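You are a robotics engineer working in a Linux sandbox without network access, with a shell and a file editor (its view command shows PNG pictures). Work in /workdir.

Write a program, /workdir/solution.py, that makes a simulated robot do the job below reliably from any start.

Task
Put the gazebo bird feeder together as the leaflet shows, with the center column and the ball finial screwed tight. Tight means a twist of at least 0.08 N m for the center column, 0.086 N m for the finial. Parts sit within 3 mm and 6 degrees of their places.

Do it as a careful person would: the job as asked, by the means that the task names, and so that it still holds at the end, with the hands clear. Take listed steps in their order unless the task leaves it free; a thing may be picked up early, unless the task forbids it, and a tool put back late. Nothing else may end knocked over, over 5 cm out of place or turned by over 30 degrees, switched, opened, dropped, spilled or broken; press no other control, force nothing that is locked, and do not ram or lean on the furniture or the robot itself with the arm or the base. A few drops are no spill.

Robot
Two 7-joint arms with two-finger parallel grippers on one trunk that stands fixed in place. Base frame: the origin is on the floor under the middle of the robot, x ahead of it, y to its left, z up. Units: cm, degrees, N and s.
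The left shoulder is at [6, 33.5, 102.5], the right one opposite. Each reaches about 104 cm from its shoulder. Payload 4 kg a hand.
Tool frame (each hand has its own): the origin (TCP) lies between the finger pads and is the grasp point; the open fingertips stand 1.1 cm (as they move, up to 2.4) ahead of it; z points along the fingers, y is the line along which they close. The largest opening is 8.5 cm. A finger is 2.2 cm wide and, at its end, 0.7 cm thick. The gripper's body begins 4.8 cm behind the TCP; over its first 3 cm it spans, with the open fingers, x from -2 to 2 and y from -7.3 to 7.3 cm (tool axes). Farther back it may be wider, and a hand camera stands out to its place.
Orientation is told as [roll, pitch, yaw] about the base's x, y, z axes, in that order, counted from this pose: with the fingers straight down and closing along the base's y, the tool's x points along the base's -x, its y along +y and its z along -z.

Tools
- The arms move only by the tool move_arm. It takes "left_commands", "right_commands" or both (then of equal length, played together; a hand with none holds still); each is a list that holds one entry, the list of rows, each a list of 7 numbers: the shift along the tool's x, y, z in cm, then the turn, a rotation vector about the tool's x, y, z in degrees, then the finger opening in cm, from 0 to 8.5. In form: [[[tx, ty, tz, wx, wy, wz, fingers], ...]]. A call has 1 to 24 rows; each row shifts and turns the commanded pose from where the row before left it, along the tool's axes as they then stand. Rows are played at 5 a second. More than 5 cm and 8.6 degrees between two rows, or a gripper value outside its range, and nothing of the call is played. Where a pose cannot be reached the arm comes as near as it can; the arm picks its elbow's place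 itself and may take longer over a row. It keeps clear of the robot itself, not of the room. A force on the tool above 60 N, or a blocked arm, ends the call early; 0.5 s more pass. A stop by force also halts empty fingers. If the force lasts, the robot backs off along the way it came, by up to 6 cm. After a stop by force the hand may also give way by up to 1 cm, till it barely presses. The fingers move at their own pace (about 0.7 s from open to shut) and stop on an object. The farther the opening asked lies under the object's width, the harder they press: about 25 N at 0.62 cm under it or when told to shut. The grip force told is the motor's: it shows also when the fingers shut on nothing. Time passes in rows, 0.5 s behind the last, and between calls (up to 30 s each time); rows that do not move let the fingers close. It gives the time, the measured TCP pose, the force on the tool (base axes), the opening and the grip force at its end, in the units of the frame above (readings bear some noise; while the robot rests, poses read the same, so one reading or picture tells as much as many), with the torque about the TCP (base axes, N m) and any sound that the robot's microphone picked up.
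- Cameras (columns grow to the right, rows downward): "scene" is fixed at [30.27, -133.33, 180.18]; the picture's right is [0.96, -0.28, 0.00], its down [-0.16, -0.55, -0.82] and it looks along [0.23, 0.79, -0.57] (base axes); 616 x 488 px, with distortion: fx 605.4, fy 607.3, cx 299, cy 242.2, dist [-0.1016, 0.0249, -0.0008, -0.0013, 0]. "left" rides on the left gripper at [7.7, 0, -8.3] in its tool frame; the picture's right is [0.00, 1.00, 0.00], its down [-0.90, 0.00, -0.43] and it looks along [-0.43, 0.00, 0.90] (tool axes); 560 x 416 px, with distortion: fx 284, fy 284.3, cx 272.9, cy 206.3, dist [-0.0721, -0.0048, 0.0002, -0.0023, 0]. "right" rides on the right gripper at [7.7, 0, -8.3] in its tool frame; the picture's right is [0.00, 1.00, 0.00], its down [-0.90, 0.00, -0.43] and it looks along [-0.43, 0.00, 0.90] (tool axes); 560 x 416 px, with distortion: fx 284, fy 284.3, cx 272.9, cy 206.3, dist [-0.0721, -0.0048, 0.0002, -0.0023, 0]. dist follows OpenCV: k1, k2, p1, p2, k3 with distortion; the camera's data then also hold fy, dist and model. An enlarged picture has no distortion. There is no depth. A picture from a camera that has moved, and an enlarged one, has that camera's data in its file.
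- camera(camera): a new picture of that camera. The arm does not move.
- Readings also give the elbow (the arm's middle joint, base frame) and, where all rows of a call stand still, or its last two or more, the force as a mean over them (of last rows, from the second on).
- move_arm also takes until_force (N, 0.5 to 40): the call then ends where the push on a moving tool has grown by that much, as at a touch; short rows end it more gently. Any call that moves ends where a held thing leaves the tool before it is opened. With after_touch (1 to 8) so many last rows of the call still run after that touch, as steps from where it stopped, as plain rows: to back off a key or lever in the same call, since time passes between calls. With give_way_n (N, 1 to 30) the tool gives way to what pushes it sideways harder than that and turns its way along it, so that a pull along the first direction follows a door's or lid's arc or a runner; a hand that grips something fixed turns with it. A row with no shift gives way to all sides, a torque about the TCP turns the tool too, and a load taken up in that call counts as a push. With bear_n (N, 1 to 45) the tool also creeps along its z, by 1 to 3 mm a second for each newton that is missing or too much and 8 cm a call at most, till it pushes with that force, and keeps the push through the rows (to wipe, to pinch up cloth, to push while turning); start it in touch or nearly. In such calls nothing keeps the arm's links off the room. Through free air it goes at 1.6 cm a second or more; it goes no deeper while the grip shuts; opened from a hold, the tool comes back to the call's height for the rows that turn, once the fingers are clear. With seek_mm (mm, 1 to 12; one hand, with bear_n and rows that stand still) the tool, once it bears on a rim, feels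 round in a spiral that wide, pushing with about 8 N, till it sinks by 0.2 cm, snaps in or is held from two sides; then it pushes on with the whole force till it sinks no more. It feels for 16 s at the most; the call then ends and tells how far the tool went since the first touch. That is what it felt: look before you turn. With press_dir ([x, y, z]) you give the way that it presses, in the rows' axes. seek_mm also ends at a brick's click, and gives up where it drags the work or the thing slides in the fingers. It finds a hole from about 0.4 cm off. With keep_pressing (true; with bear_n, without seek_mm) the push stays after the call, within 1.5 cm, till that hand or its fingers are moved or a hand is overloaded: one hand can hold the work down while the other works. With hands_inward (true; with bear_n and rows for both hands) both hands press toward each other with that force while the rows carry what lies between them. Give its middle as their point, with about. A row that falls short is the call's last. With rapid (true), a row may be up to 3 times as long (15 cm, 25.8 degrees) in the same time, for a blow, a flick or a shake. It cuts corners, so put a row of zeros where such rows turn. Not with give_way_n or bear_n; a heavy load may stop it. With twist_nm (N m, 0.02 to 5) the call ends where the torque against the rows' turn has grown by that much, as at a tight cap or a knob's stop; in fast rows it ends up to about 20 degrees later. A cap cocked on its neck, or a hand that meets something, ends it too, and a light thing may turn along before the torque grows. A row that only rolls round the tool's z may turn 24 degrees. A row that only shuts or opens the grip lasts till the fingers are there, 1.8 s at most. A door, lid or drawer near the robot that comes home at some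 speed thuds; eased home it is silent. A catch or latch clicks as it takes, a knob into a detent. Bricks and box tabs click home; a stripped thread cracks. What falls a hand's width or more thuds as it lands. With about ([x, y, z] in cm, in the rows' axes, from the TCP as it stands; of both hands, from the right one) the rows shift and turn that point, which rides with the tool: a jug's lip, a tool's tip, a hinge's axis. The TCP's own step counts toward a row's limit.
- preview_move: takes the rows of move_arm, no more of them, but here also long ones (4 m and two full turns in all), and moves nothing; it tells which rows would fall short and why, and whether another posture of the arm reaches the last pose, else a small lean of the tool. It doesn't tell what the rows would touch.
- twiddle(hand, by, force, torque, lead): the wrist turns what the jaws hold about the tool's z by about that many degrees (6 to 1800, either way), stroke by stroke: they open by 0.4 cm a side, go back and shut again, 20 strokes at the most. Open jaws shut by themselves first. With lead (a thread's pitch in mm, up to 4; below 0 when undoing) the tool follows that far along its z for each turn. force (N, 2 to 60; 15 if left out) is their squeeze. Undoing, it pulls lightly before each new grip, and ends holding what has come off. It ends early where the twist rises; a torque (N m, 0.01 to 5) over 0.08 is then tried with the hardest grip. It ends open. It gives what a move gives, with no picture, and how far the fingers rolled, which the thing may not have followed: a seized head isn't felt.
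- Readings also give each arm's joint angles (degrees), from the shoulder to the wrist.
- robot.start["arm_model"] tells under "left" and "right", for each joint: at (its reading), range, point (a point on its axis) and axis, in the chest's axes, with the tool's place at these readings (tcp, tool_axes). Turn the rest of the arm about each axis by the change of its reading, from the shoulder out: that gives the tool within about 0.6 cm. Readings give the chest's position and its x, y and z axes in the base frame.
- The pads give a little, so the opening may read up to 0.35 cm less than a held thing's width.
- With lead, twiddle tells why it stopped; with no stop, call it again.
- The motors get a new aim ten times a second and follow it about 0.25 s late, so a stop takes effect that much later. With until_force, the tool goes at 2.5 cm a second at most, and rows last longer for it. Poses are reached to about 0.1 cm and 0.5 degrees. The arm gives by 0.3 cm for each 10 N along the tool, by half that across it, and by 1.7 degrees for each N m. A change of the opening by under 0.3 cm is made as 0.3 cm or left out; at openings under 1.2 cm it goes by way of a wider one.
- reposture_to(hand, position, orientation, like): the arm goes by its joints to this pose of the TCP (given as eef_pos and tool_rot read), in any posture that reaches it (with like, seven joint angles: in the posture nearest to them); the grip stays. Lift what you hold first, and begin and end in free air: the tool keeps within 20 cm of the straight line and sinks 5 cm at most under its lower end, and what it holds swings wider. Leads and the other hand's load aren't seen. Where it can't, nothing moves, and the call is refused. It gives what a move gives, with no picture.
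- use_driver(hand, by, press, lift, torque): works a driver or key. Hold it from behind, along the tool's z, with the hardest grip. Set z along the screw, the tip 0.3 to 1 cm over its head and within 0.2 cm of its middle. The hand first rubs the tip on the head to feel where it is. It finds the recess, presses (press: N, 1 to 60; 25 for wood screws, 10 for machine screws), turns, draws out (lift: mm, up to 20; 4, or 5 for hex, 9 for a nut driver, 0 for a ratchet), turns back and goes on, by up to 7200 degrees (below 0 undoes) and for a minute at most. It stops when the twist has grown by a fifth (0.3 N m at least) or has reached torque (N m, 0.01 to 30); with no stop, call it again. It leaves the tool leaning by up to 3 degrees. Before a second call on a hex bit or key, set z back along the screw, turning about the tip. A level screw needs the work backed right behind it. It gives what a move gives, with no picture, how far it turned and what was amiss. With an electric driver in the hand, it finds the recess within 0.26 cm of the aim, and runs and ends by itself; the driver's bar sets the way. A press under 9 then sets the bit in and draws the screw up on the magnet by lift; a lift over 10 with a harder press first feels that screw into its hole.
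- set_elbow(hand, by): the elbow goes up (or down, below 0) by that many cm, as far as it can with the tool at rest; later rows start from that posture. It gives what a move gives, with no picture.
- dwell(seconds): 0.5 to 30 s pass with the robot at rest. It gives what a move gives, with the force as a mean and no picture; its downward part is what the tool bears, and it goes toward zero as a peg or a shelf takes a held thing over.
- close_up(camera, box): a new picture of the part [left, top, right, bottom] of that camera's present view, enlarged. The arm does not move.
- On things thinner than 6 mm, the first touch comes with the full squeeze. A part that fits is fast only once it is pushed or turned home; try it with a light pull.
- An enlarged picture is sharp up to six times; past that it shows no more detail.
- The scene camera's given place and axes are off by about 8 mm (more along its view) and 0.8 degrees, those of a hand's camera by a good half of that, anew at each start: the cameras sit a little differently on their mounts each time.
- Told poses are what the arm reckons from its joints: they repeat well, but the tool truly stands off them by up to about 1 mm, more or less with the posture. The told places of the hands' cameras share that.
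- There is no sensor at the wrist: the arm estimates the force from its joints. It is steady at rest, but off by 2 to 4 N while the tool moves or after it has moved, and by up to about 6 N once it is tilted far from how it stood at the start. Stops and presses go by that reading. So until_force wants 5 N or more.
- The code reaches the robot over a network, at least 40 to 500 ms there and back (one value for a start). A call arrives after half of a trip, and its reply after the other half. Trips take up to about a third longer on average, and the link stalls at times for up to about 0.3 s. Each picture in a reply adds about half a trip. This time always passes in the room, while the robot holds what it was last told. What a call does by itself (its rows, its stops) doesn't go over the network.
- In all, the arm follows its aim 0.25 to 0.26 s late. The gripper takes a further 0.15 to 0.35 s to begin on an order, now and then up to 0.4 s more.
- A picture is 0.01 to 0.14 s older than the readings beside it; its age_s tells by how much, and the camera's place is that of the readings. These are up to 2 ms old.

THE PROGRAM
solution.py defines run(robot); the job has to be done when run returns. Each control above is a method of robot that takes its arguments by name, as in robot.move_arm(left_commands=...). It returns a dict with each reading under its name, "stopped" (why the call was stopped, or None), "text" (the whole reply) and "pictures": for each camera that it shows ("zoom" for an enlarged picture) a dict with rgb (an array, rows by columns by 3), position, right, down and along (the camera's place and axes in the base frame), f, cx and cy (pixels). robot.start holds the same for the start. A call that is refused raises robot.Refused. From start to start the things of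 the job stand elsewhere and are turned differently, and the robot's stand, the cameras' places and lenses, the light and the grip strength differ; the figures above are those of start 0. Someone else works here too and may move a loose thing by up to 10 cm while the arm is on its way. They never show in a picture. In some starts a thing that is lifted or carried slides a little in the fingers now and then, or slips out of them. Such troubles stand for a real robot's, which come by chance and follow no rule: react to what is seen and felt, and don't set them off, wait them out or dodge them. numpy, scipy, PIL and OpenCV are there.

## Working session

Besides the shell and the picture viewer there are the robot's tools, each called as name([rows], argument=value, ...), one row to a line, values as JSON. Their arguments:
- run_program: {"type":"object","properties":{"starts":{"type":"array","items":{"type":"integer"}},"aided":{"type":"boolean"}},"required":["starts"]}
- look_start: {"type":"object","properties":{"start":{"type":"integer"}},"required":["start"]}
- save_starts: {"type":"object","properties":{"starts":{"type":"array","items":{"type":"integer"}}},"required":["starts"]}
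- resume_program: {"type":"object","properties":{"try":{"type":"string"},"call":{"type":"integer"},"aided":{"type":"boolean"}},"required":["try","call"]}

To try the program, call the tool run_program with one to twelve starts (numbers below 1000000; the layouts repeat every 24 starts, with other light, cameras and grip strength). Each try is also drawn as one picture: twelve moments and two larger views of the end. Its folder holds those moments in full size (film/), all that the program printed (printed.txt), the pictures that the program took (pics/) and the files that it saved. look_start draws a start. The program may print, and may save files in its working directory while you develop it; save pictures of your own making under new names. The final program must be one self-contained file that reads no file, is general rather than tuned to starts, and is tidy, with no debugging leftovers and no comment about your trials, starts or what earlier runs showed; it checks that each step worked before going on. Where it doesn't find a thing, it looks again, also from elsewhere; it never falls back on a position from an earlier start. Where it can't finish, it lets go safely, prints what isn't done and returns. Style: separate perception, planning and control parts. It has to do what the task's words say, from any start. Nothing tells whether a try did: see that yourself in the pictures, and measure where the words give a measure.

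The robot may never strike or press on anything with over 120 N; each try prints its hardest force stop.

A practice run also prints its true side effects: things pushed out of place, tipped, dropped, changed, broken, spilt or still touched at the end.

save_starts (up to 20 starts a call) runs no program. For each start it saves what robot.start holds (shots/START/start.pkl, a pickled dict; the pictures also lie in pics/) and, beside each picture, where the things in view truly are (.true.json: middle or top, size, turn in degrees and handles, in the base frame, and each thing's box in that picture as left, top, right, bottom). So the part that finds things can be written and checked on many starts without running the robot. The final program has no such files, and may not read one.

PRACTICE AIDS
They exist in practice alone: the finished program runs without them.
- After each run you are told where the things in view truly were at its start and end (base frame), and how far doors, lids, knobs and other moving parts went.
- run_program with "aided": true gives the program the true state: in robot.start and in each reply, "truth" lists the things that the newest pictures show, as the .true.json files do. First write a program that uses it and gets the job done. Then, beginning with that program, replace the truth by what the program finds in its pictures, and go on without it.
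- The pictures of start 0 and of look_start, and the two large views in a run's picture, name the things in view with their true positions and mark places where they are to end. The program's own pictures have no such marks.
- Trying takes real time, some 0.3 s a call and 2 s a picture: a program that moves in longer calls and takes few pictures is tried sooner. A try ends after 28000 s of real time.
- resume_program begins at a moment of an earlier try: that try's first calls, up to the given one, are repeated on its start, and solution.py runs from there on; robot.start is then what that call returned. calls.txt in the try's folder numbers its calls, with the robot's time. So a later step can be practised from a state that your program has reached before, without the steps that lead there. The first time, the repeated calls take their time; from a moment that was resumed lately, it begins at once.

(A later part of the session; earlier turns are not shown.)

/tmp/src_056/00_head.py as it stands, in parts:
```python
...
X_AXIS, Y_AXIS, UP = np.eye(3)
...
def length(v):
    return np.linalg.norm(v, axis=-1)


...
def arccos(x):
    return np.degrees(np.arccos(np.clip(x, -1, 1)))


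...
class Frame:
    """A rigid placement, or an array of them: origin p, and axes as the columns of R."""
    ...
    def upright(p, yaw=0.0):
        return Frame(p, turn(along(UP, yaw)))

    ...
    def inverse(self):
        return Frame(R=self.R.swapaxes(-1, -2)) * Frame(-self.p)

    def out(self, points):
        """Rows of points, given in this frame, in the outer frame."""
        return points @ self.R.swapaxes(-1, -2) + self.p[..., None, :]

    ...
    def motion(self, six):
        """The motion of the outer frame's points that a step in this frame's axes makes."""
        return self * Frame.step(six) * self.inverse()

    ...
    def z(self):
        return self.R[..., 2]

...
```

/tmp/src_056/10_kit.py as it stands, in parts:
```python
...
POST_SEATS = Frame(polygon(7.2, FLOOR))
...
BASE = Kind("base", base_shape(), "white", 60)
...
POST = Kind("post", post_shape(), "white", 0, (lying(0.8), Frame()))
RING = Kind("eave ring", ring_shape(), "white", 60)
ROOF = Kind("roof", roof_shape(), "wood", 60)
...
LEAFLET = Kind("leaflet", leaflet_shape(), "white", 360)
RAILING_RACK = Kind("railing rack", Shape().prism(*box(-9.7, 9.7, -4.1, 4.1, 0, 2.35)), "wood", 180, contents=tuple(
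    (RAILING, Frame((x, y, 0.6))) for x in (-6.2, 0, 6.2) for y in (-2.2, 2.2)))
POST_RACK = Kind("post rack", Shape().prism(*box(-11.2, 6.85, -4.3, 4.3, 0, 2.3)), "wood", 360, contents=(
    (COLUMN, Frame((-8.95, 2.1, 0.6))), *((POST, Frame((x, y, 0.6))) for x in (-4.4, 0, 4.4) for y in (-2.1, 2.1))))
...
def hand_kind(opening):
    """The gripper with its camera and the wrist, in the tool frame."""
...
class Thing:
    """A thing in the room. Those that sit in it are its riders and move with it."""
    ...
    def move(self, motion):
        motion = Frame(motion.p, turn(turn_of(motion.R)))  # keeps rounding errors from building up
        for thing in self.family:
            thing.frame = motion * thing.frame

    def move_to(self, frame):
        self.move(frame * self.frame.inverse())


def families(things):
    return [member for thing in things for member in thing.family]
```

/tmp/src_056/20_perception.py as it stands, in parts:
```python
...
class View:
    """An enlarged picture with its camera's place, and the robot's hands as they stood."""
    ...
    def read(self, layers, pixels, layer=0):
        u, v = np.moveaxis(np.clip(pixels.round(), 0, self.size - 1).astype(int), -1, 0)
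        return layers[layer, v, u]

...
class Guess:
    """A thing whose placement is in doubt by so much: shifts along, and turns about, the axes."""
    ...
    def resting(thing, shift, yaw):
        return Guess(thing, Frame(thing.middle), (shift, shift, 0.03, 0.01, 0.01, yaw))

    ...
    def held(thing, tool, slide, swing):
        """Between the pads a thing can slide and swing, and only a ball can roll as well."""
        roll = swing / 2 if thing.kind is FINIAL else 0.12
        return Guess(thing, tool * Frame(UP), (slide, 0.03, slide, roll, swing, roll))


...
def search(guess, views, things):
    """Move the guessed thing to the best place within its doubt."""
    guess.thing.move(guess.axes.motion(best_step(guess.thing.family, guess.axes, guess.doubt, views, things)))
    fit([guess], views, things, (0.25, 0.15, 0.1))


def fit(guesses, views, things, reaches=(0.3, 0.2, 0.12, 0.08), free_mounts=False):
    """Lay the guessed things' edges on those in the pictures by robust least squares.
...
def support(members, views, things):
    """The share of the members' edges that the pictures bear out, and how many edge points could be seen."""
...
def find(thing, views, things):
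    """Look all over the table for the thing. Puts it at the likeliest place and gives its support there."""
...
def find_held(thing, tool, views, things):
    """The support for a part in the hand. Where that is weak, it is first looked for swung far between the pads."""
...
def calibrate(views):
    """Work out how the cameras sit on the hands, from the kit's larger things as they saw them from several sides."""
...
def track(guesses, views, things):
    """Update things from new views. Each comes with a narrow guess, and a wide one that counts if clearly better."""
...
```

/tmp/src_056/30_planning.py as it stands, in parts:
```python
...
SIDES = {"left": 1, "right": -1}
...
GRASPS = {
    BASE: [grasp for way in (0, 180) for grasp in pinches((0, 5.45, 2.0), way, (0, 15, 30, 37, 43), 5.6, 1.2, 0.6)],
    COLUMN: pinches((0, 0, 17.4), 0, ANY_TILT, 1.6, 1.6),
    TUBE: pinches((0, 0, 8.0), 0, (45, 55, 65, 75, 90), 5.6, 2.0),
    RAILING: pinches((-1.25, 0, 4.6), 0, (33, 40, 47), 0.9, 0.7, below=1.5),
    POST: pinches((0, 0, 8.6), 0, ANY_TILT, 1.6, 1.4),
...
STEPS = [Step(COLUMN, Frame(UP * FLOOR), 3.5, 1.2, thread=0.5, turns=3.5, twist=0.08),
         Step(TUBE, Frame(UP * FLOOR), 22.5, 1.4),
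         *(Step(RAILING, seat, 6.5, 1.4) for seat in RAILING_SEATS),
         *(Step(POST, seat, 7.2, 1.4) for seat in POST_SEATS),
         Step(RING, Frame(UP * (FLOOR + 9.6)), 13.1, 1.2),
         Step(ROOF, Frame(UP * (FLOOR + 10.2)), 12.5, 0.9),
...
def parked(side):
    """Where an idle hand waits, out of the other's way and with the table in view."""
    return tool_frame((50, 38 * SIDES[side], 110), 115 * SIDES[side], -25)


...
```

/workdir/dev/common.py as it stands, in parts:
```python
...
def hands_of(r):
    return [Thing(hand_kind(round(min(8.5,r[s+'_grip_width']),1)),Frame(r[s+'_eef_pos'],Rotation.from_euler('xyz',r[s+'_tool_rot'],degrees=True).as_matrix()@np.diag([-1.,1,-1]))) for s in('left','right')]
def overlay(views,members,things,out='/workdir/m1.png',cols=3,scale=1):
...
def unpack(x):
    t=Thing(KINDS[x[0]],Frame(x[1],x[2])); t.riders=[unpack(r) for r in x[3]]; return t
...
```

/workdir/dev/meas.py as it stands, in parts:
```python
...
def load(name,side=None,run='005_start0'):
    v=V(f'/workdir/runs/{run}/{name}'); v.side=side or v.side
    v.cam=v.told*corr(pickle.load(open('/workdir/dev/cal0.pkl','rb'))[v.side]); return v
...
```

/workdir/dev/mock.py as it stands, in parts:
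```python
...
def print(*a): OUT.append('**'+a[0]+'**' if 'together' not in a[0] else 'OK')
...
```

```bash
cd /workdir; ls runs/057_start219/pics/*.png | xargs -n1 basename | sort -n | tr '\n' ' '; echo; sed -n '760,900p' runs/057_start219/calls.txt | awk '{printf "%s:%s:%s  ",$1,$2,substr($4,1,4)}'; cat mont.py
```

```text
000_left.png 000_right.png 000_scene.png 026_zoom.png 029_zoom.png 032_zoom.png 040_zoom.png 043_zoom.png 046_zoom.png 056_zoom.png 074_zoom.png 075_zoom.png 090_zoom.png 108_zoom.png 120_zoom.png 121_zoom.png 124_zoom.png 125_zoom.png 134_zoom.png 135_zoom.png 177_zoom.png 178_zoom.png 219_zoom.png 220_zoom.png 243_zoom.png 244_zoom.png 267_zoom.png 268_zoom.png 282_zoom.png 293_zoom.png 294_zoom.png 299_zoom.png 300_zoom.png 306_zoom.png 307_zoom.png 315_zoom.png 336_zoom.png 337_zoom.png 340_zoom.png 341_zoom.png 348_zoom.png 349_zoom.png 368_zoom.png 383_zoom.png 384_zoom.png 387_zoom.png 388_zoom.png 393_zoom.png 394_zoom.png 401_zoom.png 404_zoom.png 406_zoom.png 414_zoom.png 416_zoom.png 418_zoom.png 430_zoom.png 431_zoom.png 439_zoom.png 450_zoom.png 451_zoom.png 454_zoom.png 455_zoom.png 460_zoom.png 461_zoom.png 466_zoom.png 467_zoom.png 472_zoom.png 473_zoom.png 480_zoom.png 481_zoom.png 490_zoom.png 492_zoom.png 494_zoom.png 501_zoom.png 503_zoom.png 506_zoom.png 514_zoom.png 522_zoom.png 528_zoom.png 535_zoom.png 542_zoom.png 548_zoom.png 554_zoom.png 555_zoom.png 559_zoom.png 569_zoom.png 570_zoom.png 573_zoom.png 574_zoom.png 580_zoom.png 581_zoom.png 587_zoom.png 597_zoom.png 598_zoom.png 601_zoom.png 602_zoom.png 609_zoom.png 610_zoom.png 626_zoom.png 642_zoom.png 643_zoom.png 647_zoom.png 648_zoom.png 653_zoom.png 654_zoom.png 659_zoom.png 660_zoom.png 665_zoom.png 666_zoom.png 671_zoom.png 672_zoom.png 677_zoom.png 678_zoom.png 685_zoom.png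 686_zoom.png 695_zoom.png 706_zoom.png 707_zoom.png 710_zoom.png 711_zoom.png 717_zoom.png 718_zoom.png 730_zoom.png 732_zoom.png 734_zoom.png 740_zoom.png 742_zoom.png 744_zoom.png 757_zoom.png 764_zoom.png 768_zoom.png 775_zoom.png 780_zoom.png 785_zoom.png 795_zoom.png 796_zoom.png 803_zoom.png 812_zoom.png 813_zoom.png 816_zoom.png 817_zoom.png 824_zoom.png 825_zoom.png 829_zoom.png 838_zoom.png 839_zoom.png 843_zoom.png 844_zoom.png 849_zoom.png 850_zoom.png 856_zoom.png 857_zoom.png 861_zoom.png 870_zoom.png 871_zoom.png 875_zoom.png 876_zoom.png 882_zoom.png 883_zoom.png 889_zoom.png 900_zoom.png 901_zoom.png 904_zoom.png 905_zoom.png 910_zoom.png 911_zoom.png 920_zoom.png 922_zoom.png 925_zoom.png 935_zoom.png 937_zoom.png 939_zoom.png 950_zoom.png 951_zoom.png 963_zoom.png 965_zoom.png 967_zoom.png 977_zoom.png 978_zoom.png 987_zoom.png 989_zoom.png 991_zoom.png 999_zoom.png 1000_zoom.png 1010_zoom.png 1012_zoom.png 1015_zoom.png 1023_zoom.png 1024_zoom.png 1034_zoom.png 1036_zoom.png 1038_zoom.png 1046_zoom.png 1047_zoom.png 1059_zoom.png 1060_zoom.png 1072_zoom.png 1073_zoom.png 1084_zoom.png 1085_zoom.png 
760:1706.8:move  761:1707.2:clos  762:1707.6:clos  763:1712.4:set_  764:1714.5:move  765:1716.7:move  766:1716.9:clos  767:1720.1:move  768:1721.7:move  769:1722.8:move  770:1724.2:move  771:1726.3:move  772:1729.6:move  773:1732.7:move  774:1735.7:move  775:1736.0:clos  776:1736.4:clos  777:1738.9:move  778:1741.6:move  779:1744.4:move  780:1744.6:clos  781:1745.1:clos  782:1747.1:move  783:1748.9:move  784:1750.5:move  785:1752.3:move  786:1752.7:clos  787:1753.1:clos  788:1755.2:move  789:1757.0:move  790:1760.7:move  791:1762.1:move  792:1764.4:move  793:1764.7:clos  794:1765.1:clos  795:1771.7:move  796:1772.7:set_  797:1775.0:move  798:1775.2:clos  799:1778.3:move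  800:1779.9:move  801:1781.0:move  802:1782.4:move  803:1784.5:move  804:1787.4:move  805:1789.4:move  806:1791.6:move  807:1791.9:clos  808:1792.3:clos  809:1794.5:move  810:1797.1:move  811:1797.4:clos  812:1797.8:clos  813:1800.0:move  814:1801.7:move  815:1805.1:move  816:1806.5:move  817:1808.8:move  818:1809.1:clos  819:1809.5:clos  820:1813.3:set_  821:1815.9:move  822:1818.5:move  823:1821.0:move  824:1822.6:set_  825:1822.9:clos  826:1826.0:move  827:1827.6:move  828:1828.7:move  829:1830.1:move  830:1832.2:move  831:1837.1:move  832:1839.0:move  833:1841.8:move  834:1844.6:move  835:1846.2:set_  836:1846.5:clos  837:1846.9:clos  838:1849.2:move  839:1851.7:move  840:1852.0:clos  841:1852.4:clos  842:1855.6:move  843:1857.4:move  844:1859.2:move  845:1860.9:move  846:1861.3:clos  847:1861.7:clos  848:1867.2:move  849:1871.2:move  850:1874.4:move  851:1877.4:move  852:1880.3:move  853:1882.1:set_  854:1883.1:set_  855:1886.4:move  856:1886.7:clos  857:1890.9:move  858:1891.2:clos  859:1896.0:move  860:1896.3:clos  861:1901.0:move  862:1903.2:move  863:1905.3:move  864:1907.5:move  865:1908.6:set_  866:1911.5:move  867:1913.3:move  868:1914.4:set_  869:1917.2:move  870:1917.5:clos  871:1921.0:move  872:1921.2:clos  873:1925.9:move  874:1926.1:clos  875:1930.8:move  876:1933.0:move  877:1935.2:move  878:1937.3:move  879:1938.4:set_  880:1945.6:move  881:1947.7:move  882:1949.7:move  883:1951.8:move  884:1954.0:set_  885:1954.3:clos  886:1954.7:clos  887:1958.9:move  888:1961.0:move  889:1963.8:move  890:1965.3:move  891:1969.4:move  892:1972.9:move  893:1975.0:move  894:1977.0:move  895:1978.4:set_  896:1979.5:set_  897:1982.8:move  898:1983.0:clos  899:1987.3:move  900:1987.5:clos  import sys
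from PIL import Image
out=sys.argv[1]; cols=int(sys.argv[2]); scale=float(sys.argv[3]); rot=int(sys.argv[4])
ims=[Image.open(f).convert('RGB') for f in sys.argv[5:]]
ims=[m.rotate(rot).resize((int(m.width*scale),int(m.height*scale)),Image.LANCZOS) for m in ims]
W=max(m.width for m in ims);H=max(m.height for m in ims)
o=Image.new('RGB',(W*cols,H*((len(ims)+cols-1)//cols)))
for i,m in enumerate(ims): o.paste(m,((i%cols)*W,(i//cols)*H))
o.save(out)
```

```bash
cd /workdir; cat > dev/pics.py <<'E'
# pics.py run cols size n... : labelled montage of a clean run's pictures
import sys
from PIL import Image,ImageDraw
run,cols,S=sys.argv[1],int(sys.argv[2]),int(sys.argv[3]); ns=sys.argv[4:]
o=Image.new('RGB',(S*cols,S*((len(ns)+cols-1)//cols)))
for i,n in enumerate(ns):
    m=Image.open(f'/workdir/runs/{run}/pics/{int(n):03d}_zoom.png').convert('RGB'); k=S/max(m.size); m=m.resize((int(m.width*k),int(m.height*k)),Image.LANCZOS)
    ImageDraw.Draw(m).text((3,3),n,fill=(255,0,0)); o.paste(m,(i%cols*S,i//cols*S))
o.save('/workdir/m1.png')
E
python3 dev/pics.py 057_start219 4 400 889 900 901 904 905 910 911 950 951 977 978 1085; cat runs/057_start219/pics/950_zoom.json | cut -c1-600
```

```text
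{"position": [69.73, 38.2, 95.42], "right": [0.9953, -0.0961, 0.0031], "down": [-0.076, -0.8055, -0.5878], "along": [0.059, 0.5848, -0.809], "f": 962.4, "cx": 285.7, "cy": -90.4, "age_s": 0.023}
```

View /workdir/m1.png

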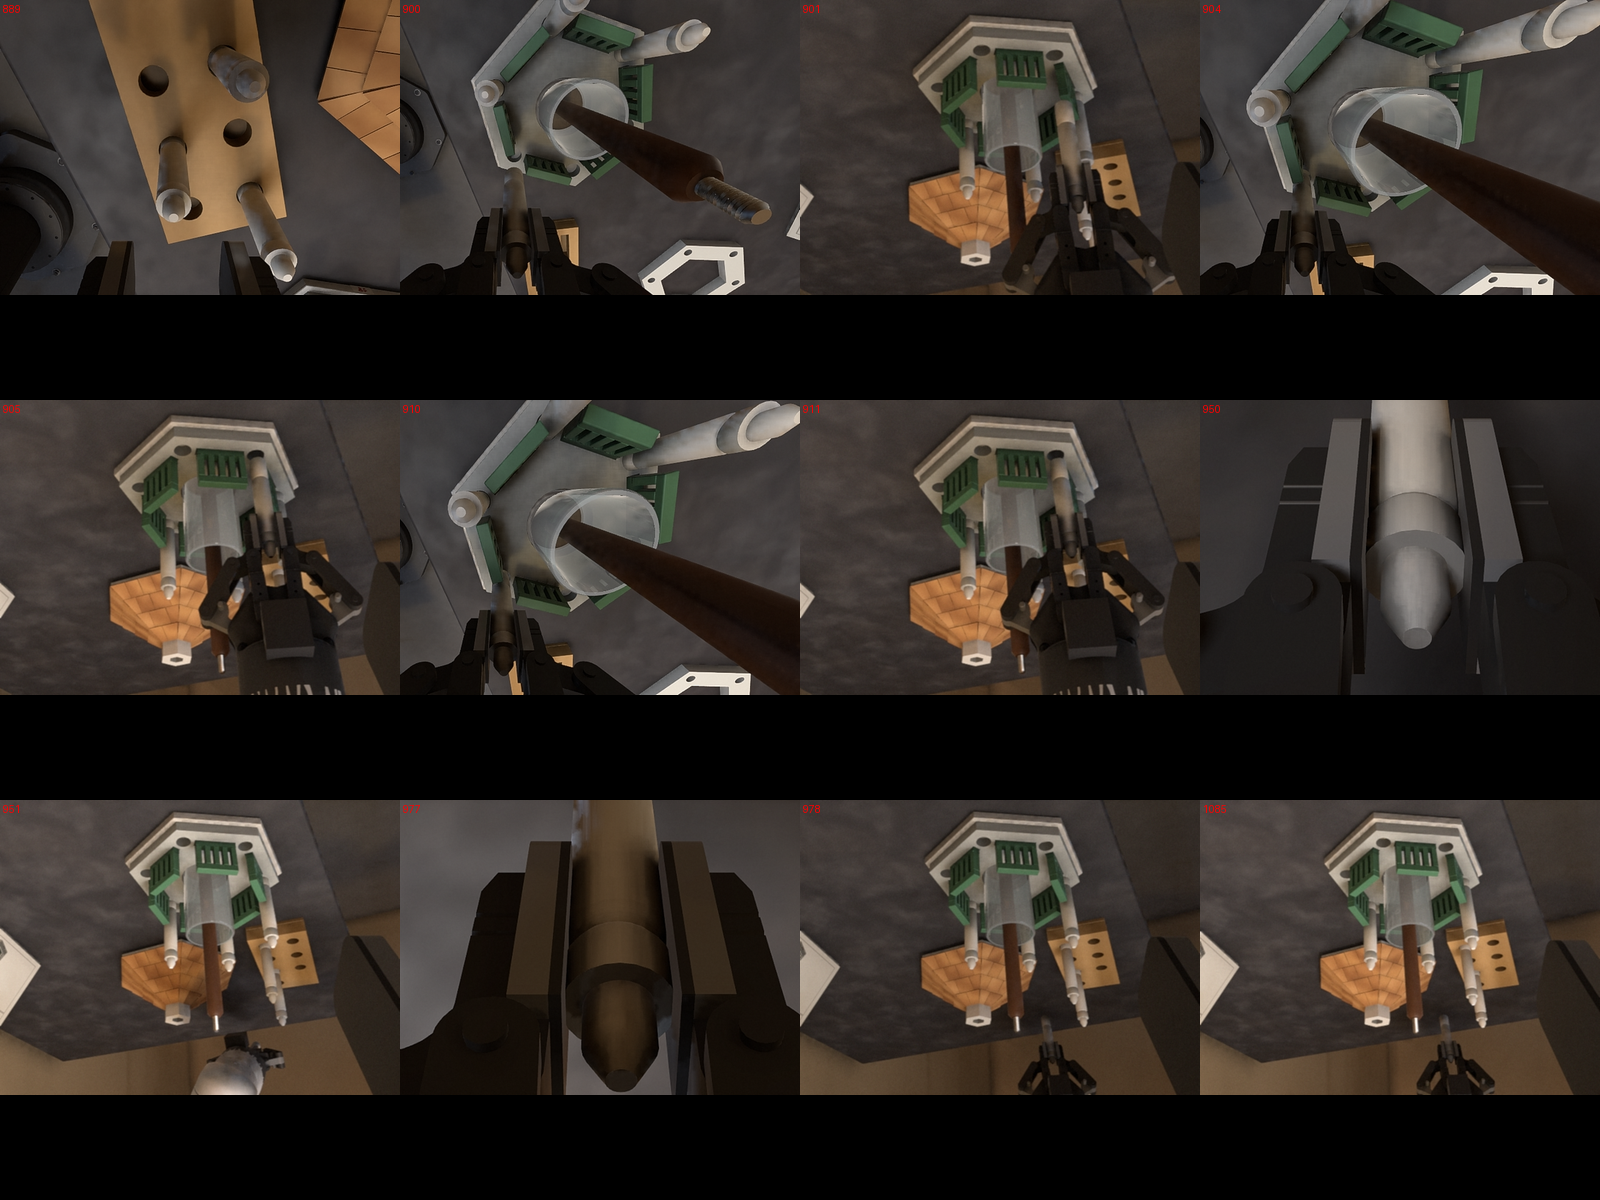

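save_starts(starts=[219])

```text
shots/219: start.pkl, pics/000_scene.true.json, pics/000_right.true.json, pics/000_left.true.json
```

```bash
cd /workdir; cat dev/common.py; cat dev/t_v.py; ls dev; nproc
```

```text
import os; os.environ['OMP_NUM_THREADS']='1'; os.environ['OPENBLAS_NUM_THREADS']='1'
import glob,pickle,time,sys
for fn in sorted(glob.glob('/workdir/src/[0-8]*.py')): exec(compile(open(fn).read(),fn,'exec'))
from PIL import Image
np.set_printoptions(precision=2,suppress=True,linewidth=200)
def hands_of(r):
    return [Thing(hand_kind(round(min(8.5,r[s+'_grip_width']),1)),Frame(r[s+'_eef_pos'],Rotation.from_euler('xyz',r[s+'_tool_rot'],degrees=True).as_matrix()@np.diag([-1.,1,-1]))) for s in('left','right')]
def overlay(views,members,things,out='/workdir/m1.png',cols=3,scale=1):
    ims=[]
    for v in views:
        P,T=v.edges_of(members,things); im=cv2.resize(np.clip(v.rgb,0,255).astype(np.uint8),None,fx=scale,fy=scale,interpolation=cv2.INTER_CUBIC)
        if len(P):
            _,off,st,noise=v.nearest_edges(P,T,0.1); ok=(abs(off)<2.2*noise)&(st>.15)&(v.edginess(P,T,.1)>.1)
            for u,o in zip((v.project(P)[0]+.5)*scale-.5,ok): cv2.circle(im,(int(u[0]*16),int(u[1]*16)),10,(0,255,255) if o else (255,0,0),-1,cv2.LINE_AA,4)
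        ims.append(Image.fromarray(im))
    W=max(m.width for m in ims);H=max(m.height for m in ims); cols=min(cols,len(ims))
    o=Image.new('RGB',(W*cols,H*((len(ims)+cols-1)//cols)))
    for i,m in enumerate(ims): o.paste(m,((i%cols)*W,(i//cols)*H))
    o.save(out)
TRUE={'base':'feeder base','eave ring':'eave ring','roof':'shingle roof','seed tube':'seed tube','post':'gazebo post','railing':'gazebo railing'}
def err(t,truth):
    c=[x for x in truth if x['name']==TRUE.get(t.kind.name)]
    if not c: return None
    x=min(c,key=lambda x:length(np.array(x['centre'])-t.middle)); return np.r_[(t.frame.p-x['centre'])[:2],wrap(t.frame.yaw-x['yaw'],t.kind.period) if t.kind.period else 0]
KINDS={k.name:k for k in (BASE,COLUMN,TUBE,RAILING,POST,RING,ROOF,FINIAL,RAILING_RACK,POST_RACK,LEAFLET)}
def unpack(x):
    t=Thing(KINDS[x[0]],Frame(x[1],x[2])); t.riders=[unpack(r) for r in x[3]]; return t
def load_view(fn,mounts=None):
    d=pickle.load(open(fn,'rb')); p=dict(d['pic']); p['rgb']=cv2.imdecode(p['rgb'],-1)
    v=View(p,d['side'],mounts or d['mounts'],hands_of(d['reading'])); v.data=d
    return v,[unpack(x) for x in d['world']]
exec(open('/workdir/dev/common.py').read())
run=sys.argv[1]; kind=KINDS[sys.argv[2]]; vs=[]
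for n in sys.argv[3:]:
    v,w=load_view(f'/workdir/runs/{run}/v{int(n):04d}.pkl'); things=families(w); mem=[t for t in w if t.kind is kind]
    overlay([v],mem,things,out=f'/tmp/o{n}.png'); vs.append(Image.open(f'/tmp/o{n}.png'))
W=max(m.width for m in vs);H=max(m.height for m in vs); cols=min(3,len(vs))
o=Image.new('RGB',(W*cols,H*((len(vs)+cols-1)//cols)))
for i,m in enumerate(vs): o.paste(m,((i%cols)*W,(i//cols)*H))
o.save('/workdir/m1.png')
cal0.pkl
common.py
drops.py
drops_025.json
drops_026.json
ed.py
ends.py
falls
fs.py
hard.pkl
held.py
ins.py
legs.py
m24.py
m_base.py
m_base2.py
m_parts.py
m_parts2.py
meas.py
mock.py
mr.py
noway_33372.pkl
noway_33500.pkl
ov.py
pics.py
rect.py
sheet.py
slides.py
st.py
t_186.py
t_aside.py
t_basereach.py
t_cal.py
t_fall.py
t_find.py
t_find2.py
t_gauge.py
t_hard.py
t_held.py
t_ik.py
t_ik2.py
t_insp.py
t_leaf.py
t_noway.py
t_pick.py
t_plan.py
t_post.py
t_rail.py
t_reach.py
t_ringreach.py
t_roll.py
t_roof.py
t_self.py
t_survey.py
t_table.py
t_v.py
t_wedge.py
t_why.py
tail.py
twist.py
twist2.py
twist3.py
worlds.pkl
worlds.py
x_drop.py
x_far.py
x_flip.py
x_force.py
x_open.py
x_rake.py
x_swung.py
x_tq.py
x_tq2.py
x_tq3.py
2
```

```bash
cd /workdir; cat dev/t_held.py dev/held.py | cut -c1-260; cat > dev/t_219.py <<'E'
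exec(open('/workdir/dev/common.py').read())
import json
RUN='/workdir/runs/057_start219'
st=pickle.load(open('/workdir/shots/219/start.pkl','rb'))
def cam(p):
    u,_,vt=np.linalg.svd(np.array([p['right'],p['down'],p['along']]).T); return Frame(p['position'],u@vt)
H0=dict(zip(SIDES,hands_of(st)))
MOUNT={s:H0[s].frame.inverse()*cam(st['pictures'][s]) for s in SIDES}
def pic(n):
    p=json.load(open(f'{RUN}/pics/{n:03d}_zoom.json')); p['rgb']=np.array(Image.open(f'{RUN}/pics/{n:03d}_zoom.png').convert('RGB')); return p
def tool(n,s): return cam(pic(n))*MOUNT[s].inverse()
if __name__=='__main__' and len(sys.argv)==1:
    mounts={s:np.zeros(6) for s in SIDES}; views=[]
    for n,s in zip((26,29,32,40,43,46),['left']*3+['right']*3):
        o='right' if s=='left' else 'left'
        views.append(View(pic(n),s,mounts,[Thing(hand_kind(8.5),tool(n,s)),Thing(hand_kind(8.5),parked(o))]))
    calibrate(views); print(mounts)
    world=[]
    for k in (BASE,RING,ROOF,RAILING_RACK,POST_RACK,LEAFLET):
        t=Thing(k,Frame()); print(k.name,find(t,views,families(world)),t.frame.p,t.frame.yaw); world.append(t)
    pickle.dump((mounts,[(t.kind.name,np.array(t.frame.p),np.array(t.frame.R),[(r.kind.name,np.array(r.frame.p),np.array(r.frame.R),[]) for r in t.riders]) for t in world]),open('/tmp/w219.pkl','wb'))
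    for n in (889,900,904,910,950,977,999,1023,1084):
        t=tool(n,'left'); print(n,t.p,t.z)
E
python3 dev/t_219.py
```

```text
import sys; sys.path.insert(0,'/workdir/dev')
from common import *
ref,world0=load_view('/workdir/runs/050_start20/v0053.pkl')
for pair in (('v0001','v0002'),('v0008','v0009')):
    world=load_view('/workdir/runs/050_start20/v0053.pkl')[1]
    mounts=dict(ref.mounts)
    views=[load_view(f'/workdir/runs/051_start20/{n}.pkl',mounts)[0] for n in pair]
    part=next(t for t in world if t.kind is FINIAL); things=families(world); tool=views[0].hands[0].frame
    part.move(tool*ref.hands[0].frame.inverse())
    print('before',part.frame.p,part.frame.z,support([part],views,things))
    t=time.time(); s=find_held(part,tool,views,things); print('after',part.frame.p,part.frame.z,s,support([part],views,things),headroom(FINIAL.shape,part.frame),time.time()-t)
overlay(views,[part],things,scale=1)
import re,glob,numpy as np,collections
R=collections.defaultdict(list)
for f in sorted(glob.glob('/workdir/runs/0[3-9]*/log.txt')):
    L=open(f).read().split('\n'); sec=''
    for i,l in enumerate(L):
        if l.startswith('# '): sec=l.split()[1]
        m=re.match(r"  track ([a-z ]+) \[.*moved \[(.*?)\] \[(.*?)\] sup \[(.*?)\]",l)
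        if not m or m[1] in('base',) or 'rack' in m[1]: continue
        sup=[tuple(map(float,x.strip("' ").split('/'))) for x in m[4].split(',') if x]
        if sec=='insert' or (sec in('take','approach') and L[i-2].count('look') and L[i-1].count('look')):
            n=sum(b for a,b in sup); R[m[1]].append((sum(a*b for a,b in sup)/max(n,1),n,np.linalg.norm(np.array(m[2].split(),float)),np.linalg.norm(np.array(m[3].split(),float)),f[14:25],i+1,sec))
for k,v in R.items():
    a=np.array([x[:4] for x in v]); print(k,len(v),'sup pct',np.percentile(a[:,0],[0,1,5,50]).round(2),'n',np.percentile(a[:,1],[0,5,50]),'shift',np.percentile(a[:,2],[50,95,99,100]).round(2),'turn',np.percentile(a[:,3],[50,95,99,100]).round(1))
    for x in v:
        if x[0]<.5 or x[2]>.9 or x[3]>5: print('     ','%.2f %d %.2f %.1f'%x[:4],*x[4:])
{'left': array([-0.18, -0.05,  0.08, -0.38,  0.5 ,  0.13]), 'right': array([ 0.27,  0.52,  0.34,  0.02, -0.23,  0.81])}
base 0.8595306975249116 [68.09  0.24 74.01] 25.358407001358774
eave ring 0.8770661157024794 [ 77.51 -33.63  74.03] -19.617252793332295
roof 0.756155679110405 [76.49 24.44 74.04] 1.030391993606877
railing rack 0.6927248079530048 [ 55.18 -24.9   74.11] -98.72126734573081
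post rack 0.7514092446448704 [58.33 24.63 74.07] -96.27673588090248
leaflet 0.9855670103092784 [93.82 -7.63 74.2 ] -7.490588461699747
889 [56.27 24.64 90.89] [ 0.    0.01 -1.  ]
900 [55.35 -3.49 91.65] [ 0.  0. -1.]
904 [55.36 -3.55 86.47] [-0.  0. -1.]
910 [55.3  -3.49 86.54] [ 0.01  0.01 -1.  ]
950 [70.11 41.74 84.77] [ 0.09  0.88 -0.48]
977 [69.93 41.46 84.78] [ 0.14  0.37 -0.92]
999 [69.97 41.52 84.69] [ 0.14  0.37 -0.92]
1023 [69.98 41.35 84.83] [ 0.14  0.37 -0.92]
1084 [69.92 41.27 84.58] [ 0.14  0.36 -0.92]
```

```bash
cd /workdir; cat > dev/t_219b.py <<'E'
import sys; sys.argv.append('x')
exec(open('/workdir/dev/t_219.py').read())
def scene():
    mounts,w=pickle.load(open('/tmp/w219.pkl','rb')); world=[unpack(x) for x in w]
    base=world[0]; base.move_to(Frame.upright((61.6,-0.2,74),148))
    for s in STEPS[:8]: base.riders.append(Thing(s.kind,base.frame*s.seat))
    for p in ((61.9,7),(55.5,3.6),(68,3.2)):
        f=min((base.frame*s for s in POST_SEATS),key=lambda f:length(f.p[:2]-p)); base.riders.append(Thing(POST,f))
    world[3].riders=[]; world[4].riders=[r for r in world[4].riders if r.kind is POST and min(length(r.frame.p[:2]-(60.8,28.7)),length(r.frame.p[:2]-(59.9,20)))<1]
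    return mounts,world
def views_of(n,mounts):
    hands=[Thing(hand_kind(1.5),tool(n,'left')),Thing(hand_kind(8.5),tool(n+1,'right'))]
    return [View(pic(n),'left',mounts,hands),View(pic(n+1),'right',mounts,hands[::-1])]
HOLD=GRASPS[POST][0].tool
if __name__=='__main__' and len(sys.argv)==2:
  allv=[]
  for n in (900,904,910):
    mounts,world=scene(); views=views_of(n,mounts); T=tool(n,'left')
    part=Thing(POST,T*HOLD.inverse()); world.append(part); things=families(world); base=world[0]
    track([(Guess.resting(base,.15,1),Guess.resting(base,.8,12)),(Guess.held(part,T,.06,.6),Guess.held(part,T,.5,6))],views,things)
    print(n,'base',base.frame.p,support(base.family,views,things),'post',part.frame.p,part.frame.z,[support([part],[v],things) for v in views])
    overlay(views,[part],things,out=f'/tmp/a{n}.png')
    s=find_held(part,T,views,things); print('   held',s,part.frame.p,part.frame.z,[support([part],[v],things) for v in views])
    overlay(views,[part],things,out=f'/tmp/b{n}.png')
  o=Image.new('RGB',(2240,416*3))
  for i,n in enumerate((900,904,910)):
    o.paste(Image.open(f'/tmp/a{n}.png'),(0,416*i)); o.paste(Image.open(f'/tmp/b{n}.png'),(1120,416*i))
  o.save('/workdir/m1.png')
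E
python3 dev/t_219b.py
```

```text
900 base [61.7  -0.14 74.04] (np.float64(0.8531725222863136), 1907) post [55.31 -3.47 82.5 ] [0. 0. 1.] [(np.float64(0.7903225806451613), 62), (np.float64(0.7058823529411765), 68)]
   held 0.7461538461538462 [55.31 -3.47 82.5 ] [0. 0. 1.] [(np.float64(0.7903225806451613), 62), (np.float64(0.7058823529411765), 68)]
904 base [61.69 -0.16 74.02] (np.float64(0.7176247631080227), 1583) post [55.28 -3.55 77.35] [0.01 0.01 1.  ] [(np.float64(0.8448275862068966), 58), (np.float64(0.5362318840579711), 69)]
   held 0.6771653543307087 [55.28 -3.55 77.35] [0.01 0.01 1.  ] [(np.float64(0.8448275862068966), 58), (np.float64(0.5362318840579711), 69)]
910 base [61.68 -0.16 74.02] (np.float64(0.776044915782907), 1603) post [55.29 -3.39 77.4 ] [-0.   -0.01  1.  ] [(np.float64(0.7758620689655172), 58), (np.float64(0.75), 68)]
   held 0.7619047619047619 [55.29 -3.39 77.4 ] [-0.   -0.01  1.  ] [(np.float64(0.7758620689655172), 58), (np.float64(0.75), 68)]
```

View /workdir/m1.png

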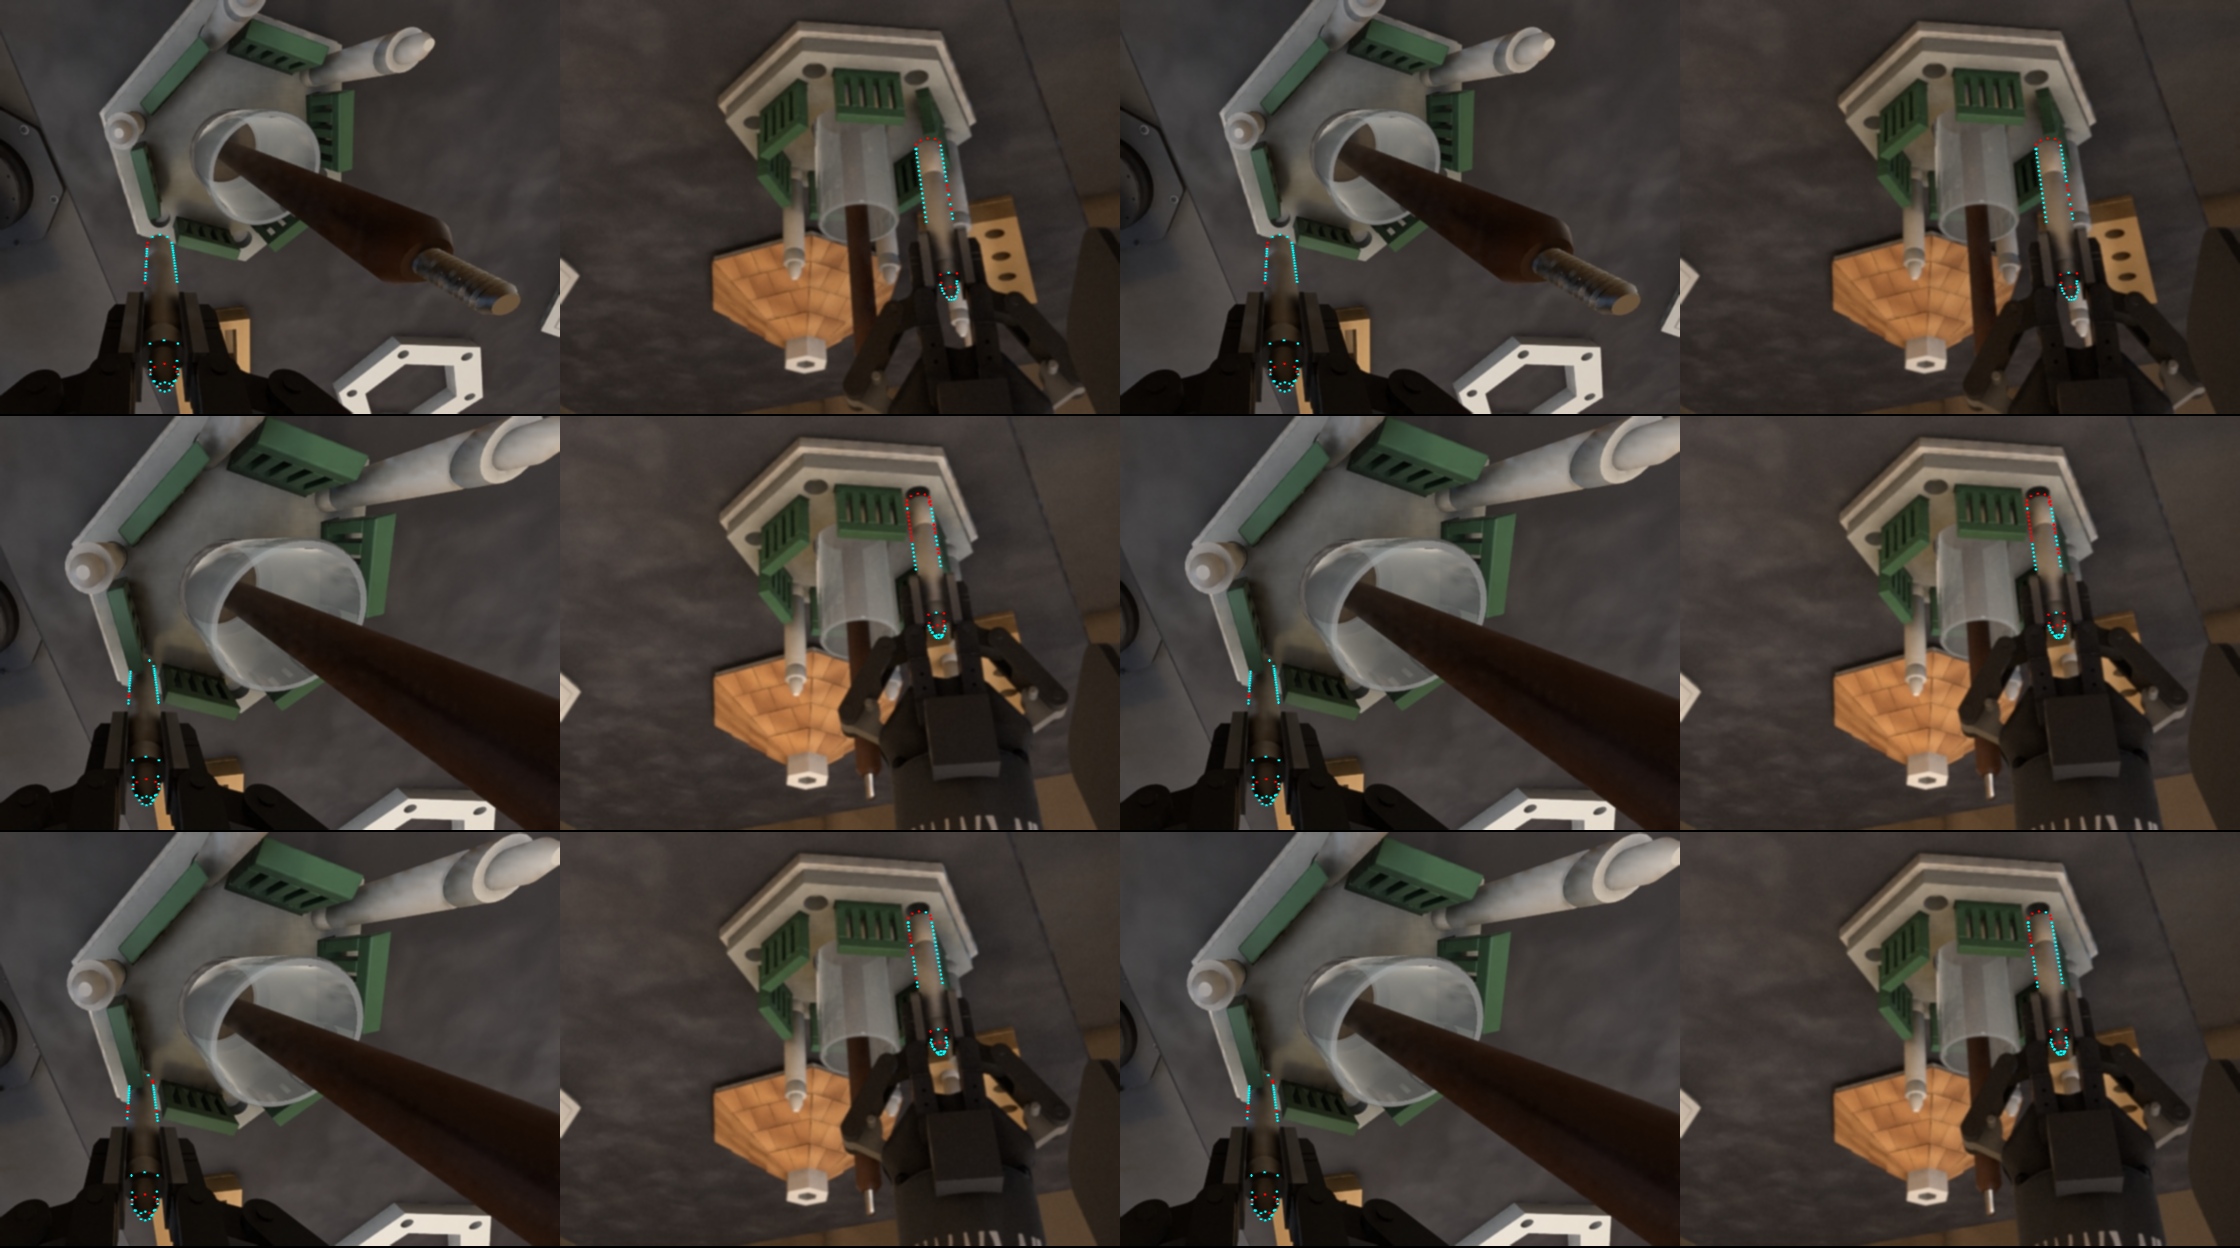

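```bash
cd /workdir; cat > dev/t_219c.py <<'E'
import sys; sys.argv+=['y','z']
exec(open('/workdir/dev/t_219b.py').read())
for seed in range(5):
    DICE=np.random.default_rng(seed+1)
    mounts={s:np.zeros(6) for s in SIDES}; views=[]
    for n,s in zip((26,29,32,40,43,46),['left']*3+['right']*3):
        o='right' if s=='left' else 'left'
        views.append(View(pic(n),s,mounts,[Thing(hand_kind(8.5),tool(n,s)),Thing(hand_kind(8.5),parked(o))]))
    calibrate(views); print(seed,mounts)
    _,world=scene(); base=world[0]
    part=Thing(POST,tool(900,'left')*HOLD.inverse()); world.append(part); things=families(world); last=tool(900,'left')
    for n in (900,904,910):
        views=views_of(n,mounts); T=tool(n,'left'); part.move(T*last.inverse()); last=T
        track([(Guess.resting(base,.15,1),Guess.resting(base,.8,12)),(Guess.held(part,T,.06,.6),Guess.held(part,T,.5,6))],views,things)
        print('  ',n,'base',base.frame.p,'%.2f'%support(base.family,views,things)[0],'post',part.frame.p,part.frame.z,['%.2f/%d'%support([part],[v],things) for v in views])
    keep=part.frame; out=[]
    for swing in range(-105,106,15):
        part.move_to((T*Frame(UP)).motion(np.r_[0,0,0,0,swing,0])*keep); search(Guess.held(part,T,.8,8),views,things)
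        s,c=support([part],views,things); out.append('%d:%.0f'%(arccos(part.frame.z[2])*np.sign(swing),(s-.55)*c))
    print('    ',*out)
E
python3 dev/t_219c.py
```

```text
0 {'left': array([-0.18, -0.05,  0.07, -0.39,  0.5 ,  0.13]), 'right': array([ 0.27,  0.52,  0.33,  0.02, -0.23,  0.82])}
   900 base [61.75 -0.21 74.03] 0.58 post [55.34 -3.5  82.52] [0. 0. 1.] ['0.81/62', '0.21/68']
   904 base [61.74 -0.17 74.03] 0.59 post [55.32 -3.57 77.33] [0.01 0.01 1.  ] ['0.84/58', '0.30/69']
   910 base [61.73 -0.18 74.03] 0.59 post [55.32 -3.49 77.41] [-0.  0.  1.] ['0.78/59', '0.29/69']
     -106:-10 -106:-6 -78:-14 -53:-5 -49:-8 -40:-11 -23:-9 0:-6 0:-6 47:-19 32:-21 31:-24 67:-13 73:-14 105:-13
1 {'left': array([-0.18, -0.05,  0.08, -0.38,  0.5 ,  0.13]), 'right': array([ 0.27,  0.52,  0.34,  0.02, -0.23,  0.82])}
   900 base [61.75 -0.21 74.02] 0.58 post [55.34 -3.5  82.52] [0. 0. 1.] ['0.81/62', '0.22/68']
   904 base [61.73 -0.18 74.02] 0.59 post [55.32 -3.57 77.34] [0.01 0.01 1.  ] ['0.84/58', '0.32/69']
   910 base [61.73 -0.18 74.02] 0.59 post [55.32 -3.49 77.41] [-0.  0.  1.] ['0.78/59', '0.29/69']
     -105:-9 -104:-7 -72:1 -53:-6 -48:-10 -35:-7 -24:-8 0:-8 1:-4 10:-15 31:-24 61:-16 74:-19 72:-18 105:-13
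2 {'left': array([-0.18, -0.05,  0.07, -0.38,  0.5 ,  0.13]), 'right': array([ 0.27,  0.52,  0.33,  0.02, -0.23,  0.82])}
   900 base [61.69 -0.13 74.04] 0.86 post [55.31 -3.47 82.51] [0. 0. 1.] ['0.79/62', '0.72/68']
   904 base [61.5  -0.02 74.02] 0.65 post [55.28 -3.54 77.35] [0.01 0.01 1.  ] ['0.85/59', '0.29/69']
   910 base [61.65 -0.11 74.03] 0.86 post [55.25 -3.44 77.4 ] [0. 0. 1.] ['0.78/60', '0.71/68']
     -106:-17 -102:-6 -77:1 -58:-4 -47:-5 -44:-11 -22:-9 0:-5 2:-3 15:-25 31:-23 36:-25 67:-18 72:-17 107:-15
3 {'left': array([-0.18, -0.05,  0.09, -0.38,  0.49,  0.13]), 'right': array([ 0.27,  0.51,  0.35,  0.02, -0.23,  0.82])}
   900 base [61.7  -0.14 74.04] 0.85 post [55.31 -3.47 82.5 ] [0. 0. 1.] ['0.79/62', '0.71/68']
   904 base [61.71 -0.18 74.03] 0.60 post [55.3  -3.56 77.34] [0.01 0.01 1.  ] ['0.84/58', '0.32/69']
   910 base [61.71 -0.2  74.02] 0.59 post [55.31 -3.47 77.46] [-0.    0.01  1.  ] ['0.79/58', '0.31/68']
     -108:-8 -104:-7 -58:-2 -53:-9 -49:-12 -41:-8 -22:-10 0:-6 0:-7 6:-13 27:-27 57:-22 69:-16 72:-16 111:-16
4 {'left': array([-0.18, -0.05,  0.08, -0.38,  0.49,  0.13]), 'right': array([ 0.27,  0.52,  0.34,  0.02, -0.23,  0.82])}
   900 base [61.7  -0.14 74.03] 0.85 post [55.31 -3.47 82.5 ] [0. 0. 1.] ['0.79/62', '0.69/68']
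   904 base [61.56 -0.05 74.03] 0.69 post [55.27 -3.54 77.35] [0.01 0.01 1.  ] ['0.85/59', '0.41/69']
   910 base [61.64 -0.1  74.03] 0.87 post [55.24 -3.43 77.39] [0. 0. 1.] ['0.78/60', '0.71/68']
     -106:-19 -92:-9 -62:-3 -53:-7 -49:-6 -36:-4 -22:-0 0:-6 2:-3 7:-11 30:-23 37:-24 67:-17 71:-18 106:-15
```

```bash
cd /workdir; cat > dev/t_219d.py <<'E'
import sys; sys.argv+=['y','z']
exec(open('/workdir/dev/t_219b.py').read())
for n in (900,904,910):
    mounts,world=scene(); base=world[0]; things=families(world); views=views_of(n,mounts)
    for v in views:
        base.move_to(Frame.upright((61.6,-0.2,74),148))
        search(Guess(base,Frame(base.middle),(0.5,0.5,0.03,.01,.01,3)),[v],things); fit([Guess.resting(base,.15,1)],[v],things)
        print(n,v.side,base.frame.p,'%.1f'%base.frame.yaw,'%.2f/%d'%support(base.family,[v],things),(v.correction-mounts[v.side]).round(3),'f',v.focal,'cam',v.camera.p)
# survey residuals
mounts,w=pickle.load(open('/tmp/w219.pkl','rb')); world=[unpack(x) for x in w]; views=[]
for n,s in zip((26,29,32,40,43,46),['left']*3+['right']*3):
    o='right' if s=='left' else 'left'
    views.append(View(pic(n),s,mounts,[Thing(hand_kind(8.5),tool(n,s)),Thing(hand_kind(8.5),parked(o))]))
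things=families(world)
fit([Guess.resting(t,.3,1) for t in world[:5]],views,things)
for v in views: print(v.side,(v.correction-mounts[v.side]).round(3),['%.2f/%d'%support(t.family,[v],things) for t in world[:5]])
for t in world[:5]: print(t.kind.name,t.frame.p)
E
python3 dev/t_219d.py
```

```text
900 left [61.8  -0.22 74.02] 148.0 0.88/883 [-0.    0.   -0.01 -0.02 -0.01 -0.01] f 296.9 cam [57.36  3.9  99.78]
900 right [61.33  0.04 74.03] 148.4 0.79/1079 [-0.   -0.02  0.02  0.01 -0.06 -0.08] f 822.5 cam [ 45.65 -46.87 114.41]
904 left [61.78 -0.21 74.  ] 148.0 0.90/728 [-0.    0.   -0.   -0.02 -0.02 -0.01] f 277.9 cam [57.39  3.83 94.61]
904 right [61.32  0.11 74.03] 148.3 0.78/879 [ 0.   -0.    0.   -0.01 -0.03 -0.04] f 822.5 cam [ 45.65 -46.87 114.43]
910 left [61.77 -0.21 74.01] 148.0 0.90/743 [-0.   -0.    0.01 -0.02 -0.02 -0.01] f 277.1 cam [57.26  3.85 94.72]
910 right [61.32  0.11 74.02] 148.3 0.78/884 [-0.   -0.    0.   -0.01 -0.03 -0.04] f 822.5 cam [ 45.65 -46.87 114.43]
left [-0.04 -0.03 -0.01  0.   -0.04 -0.01] ['0.83/506', '0.00/0', '0.83/322', '0.78/60', '0.86/490']
left [-0.02 -0.01  0.02 -0.08  0.02  0.02] ['0.85/554', '0.91/195', '0.69/322', '0.70/600', '0.73/554']
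left [ 0.06  0.03 -0.01  0.07  0.01 -0.01] ['0.88/501', '0.00/0', '0.71/292', '0.89/47', '0.72/412']
right [-0.04 -0.02 -0.02  0.   -0.1  -0.04] ['0.84/504', '0.91/207', '0.83/46', '0.63/522', '0.43/37']
right [ 0.06 -0.    0.03  0.02  0.04  0.06] ['0.89/539', '0.86/300', '0.68/193', '0.76/330', '0.64/253']
right [-0.01  0.04 -0.01 -0.01  0.05 -0.01] ['0.86/502', '0.84/261', '0.87/77', '0.69/638', '0.41/29']
base [68.08  0.23 74.04]
eave ring [ 77.56 -33.66  74.04]
roof [76.52 24.47 74.01]
railing rack [ 55.18 -24.94  74.1 ]
post rack [58.31 24.61 74.08]
```

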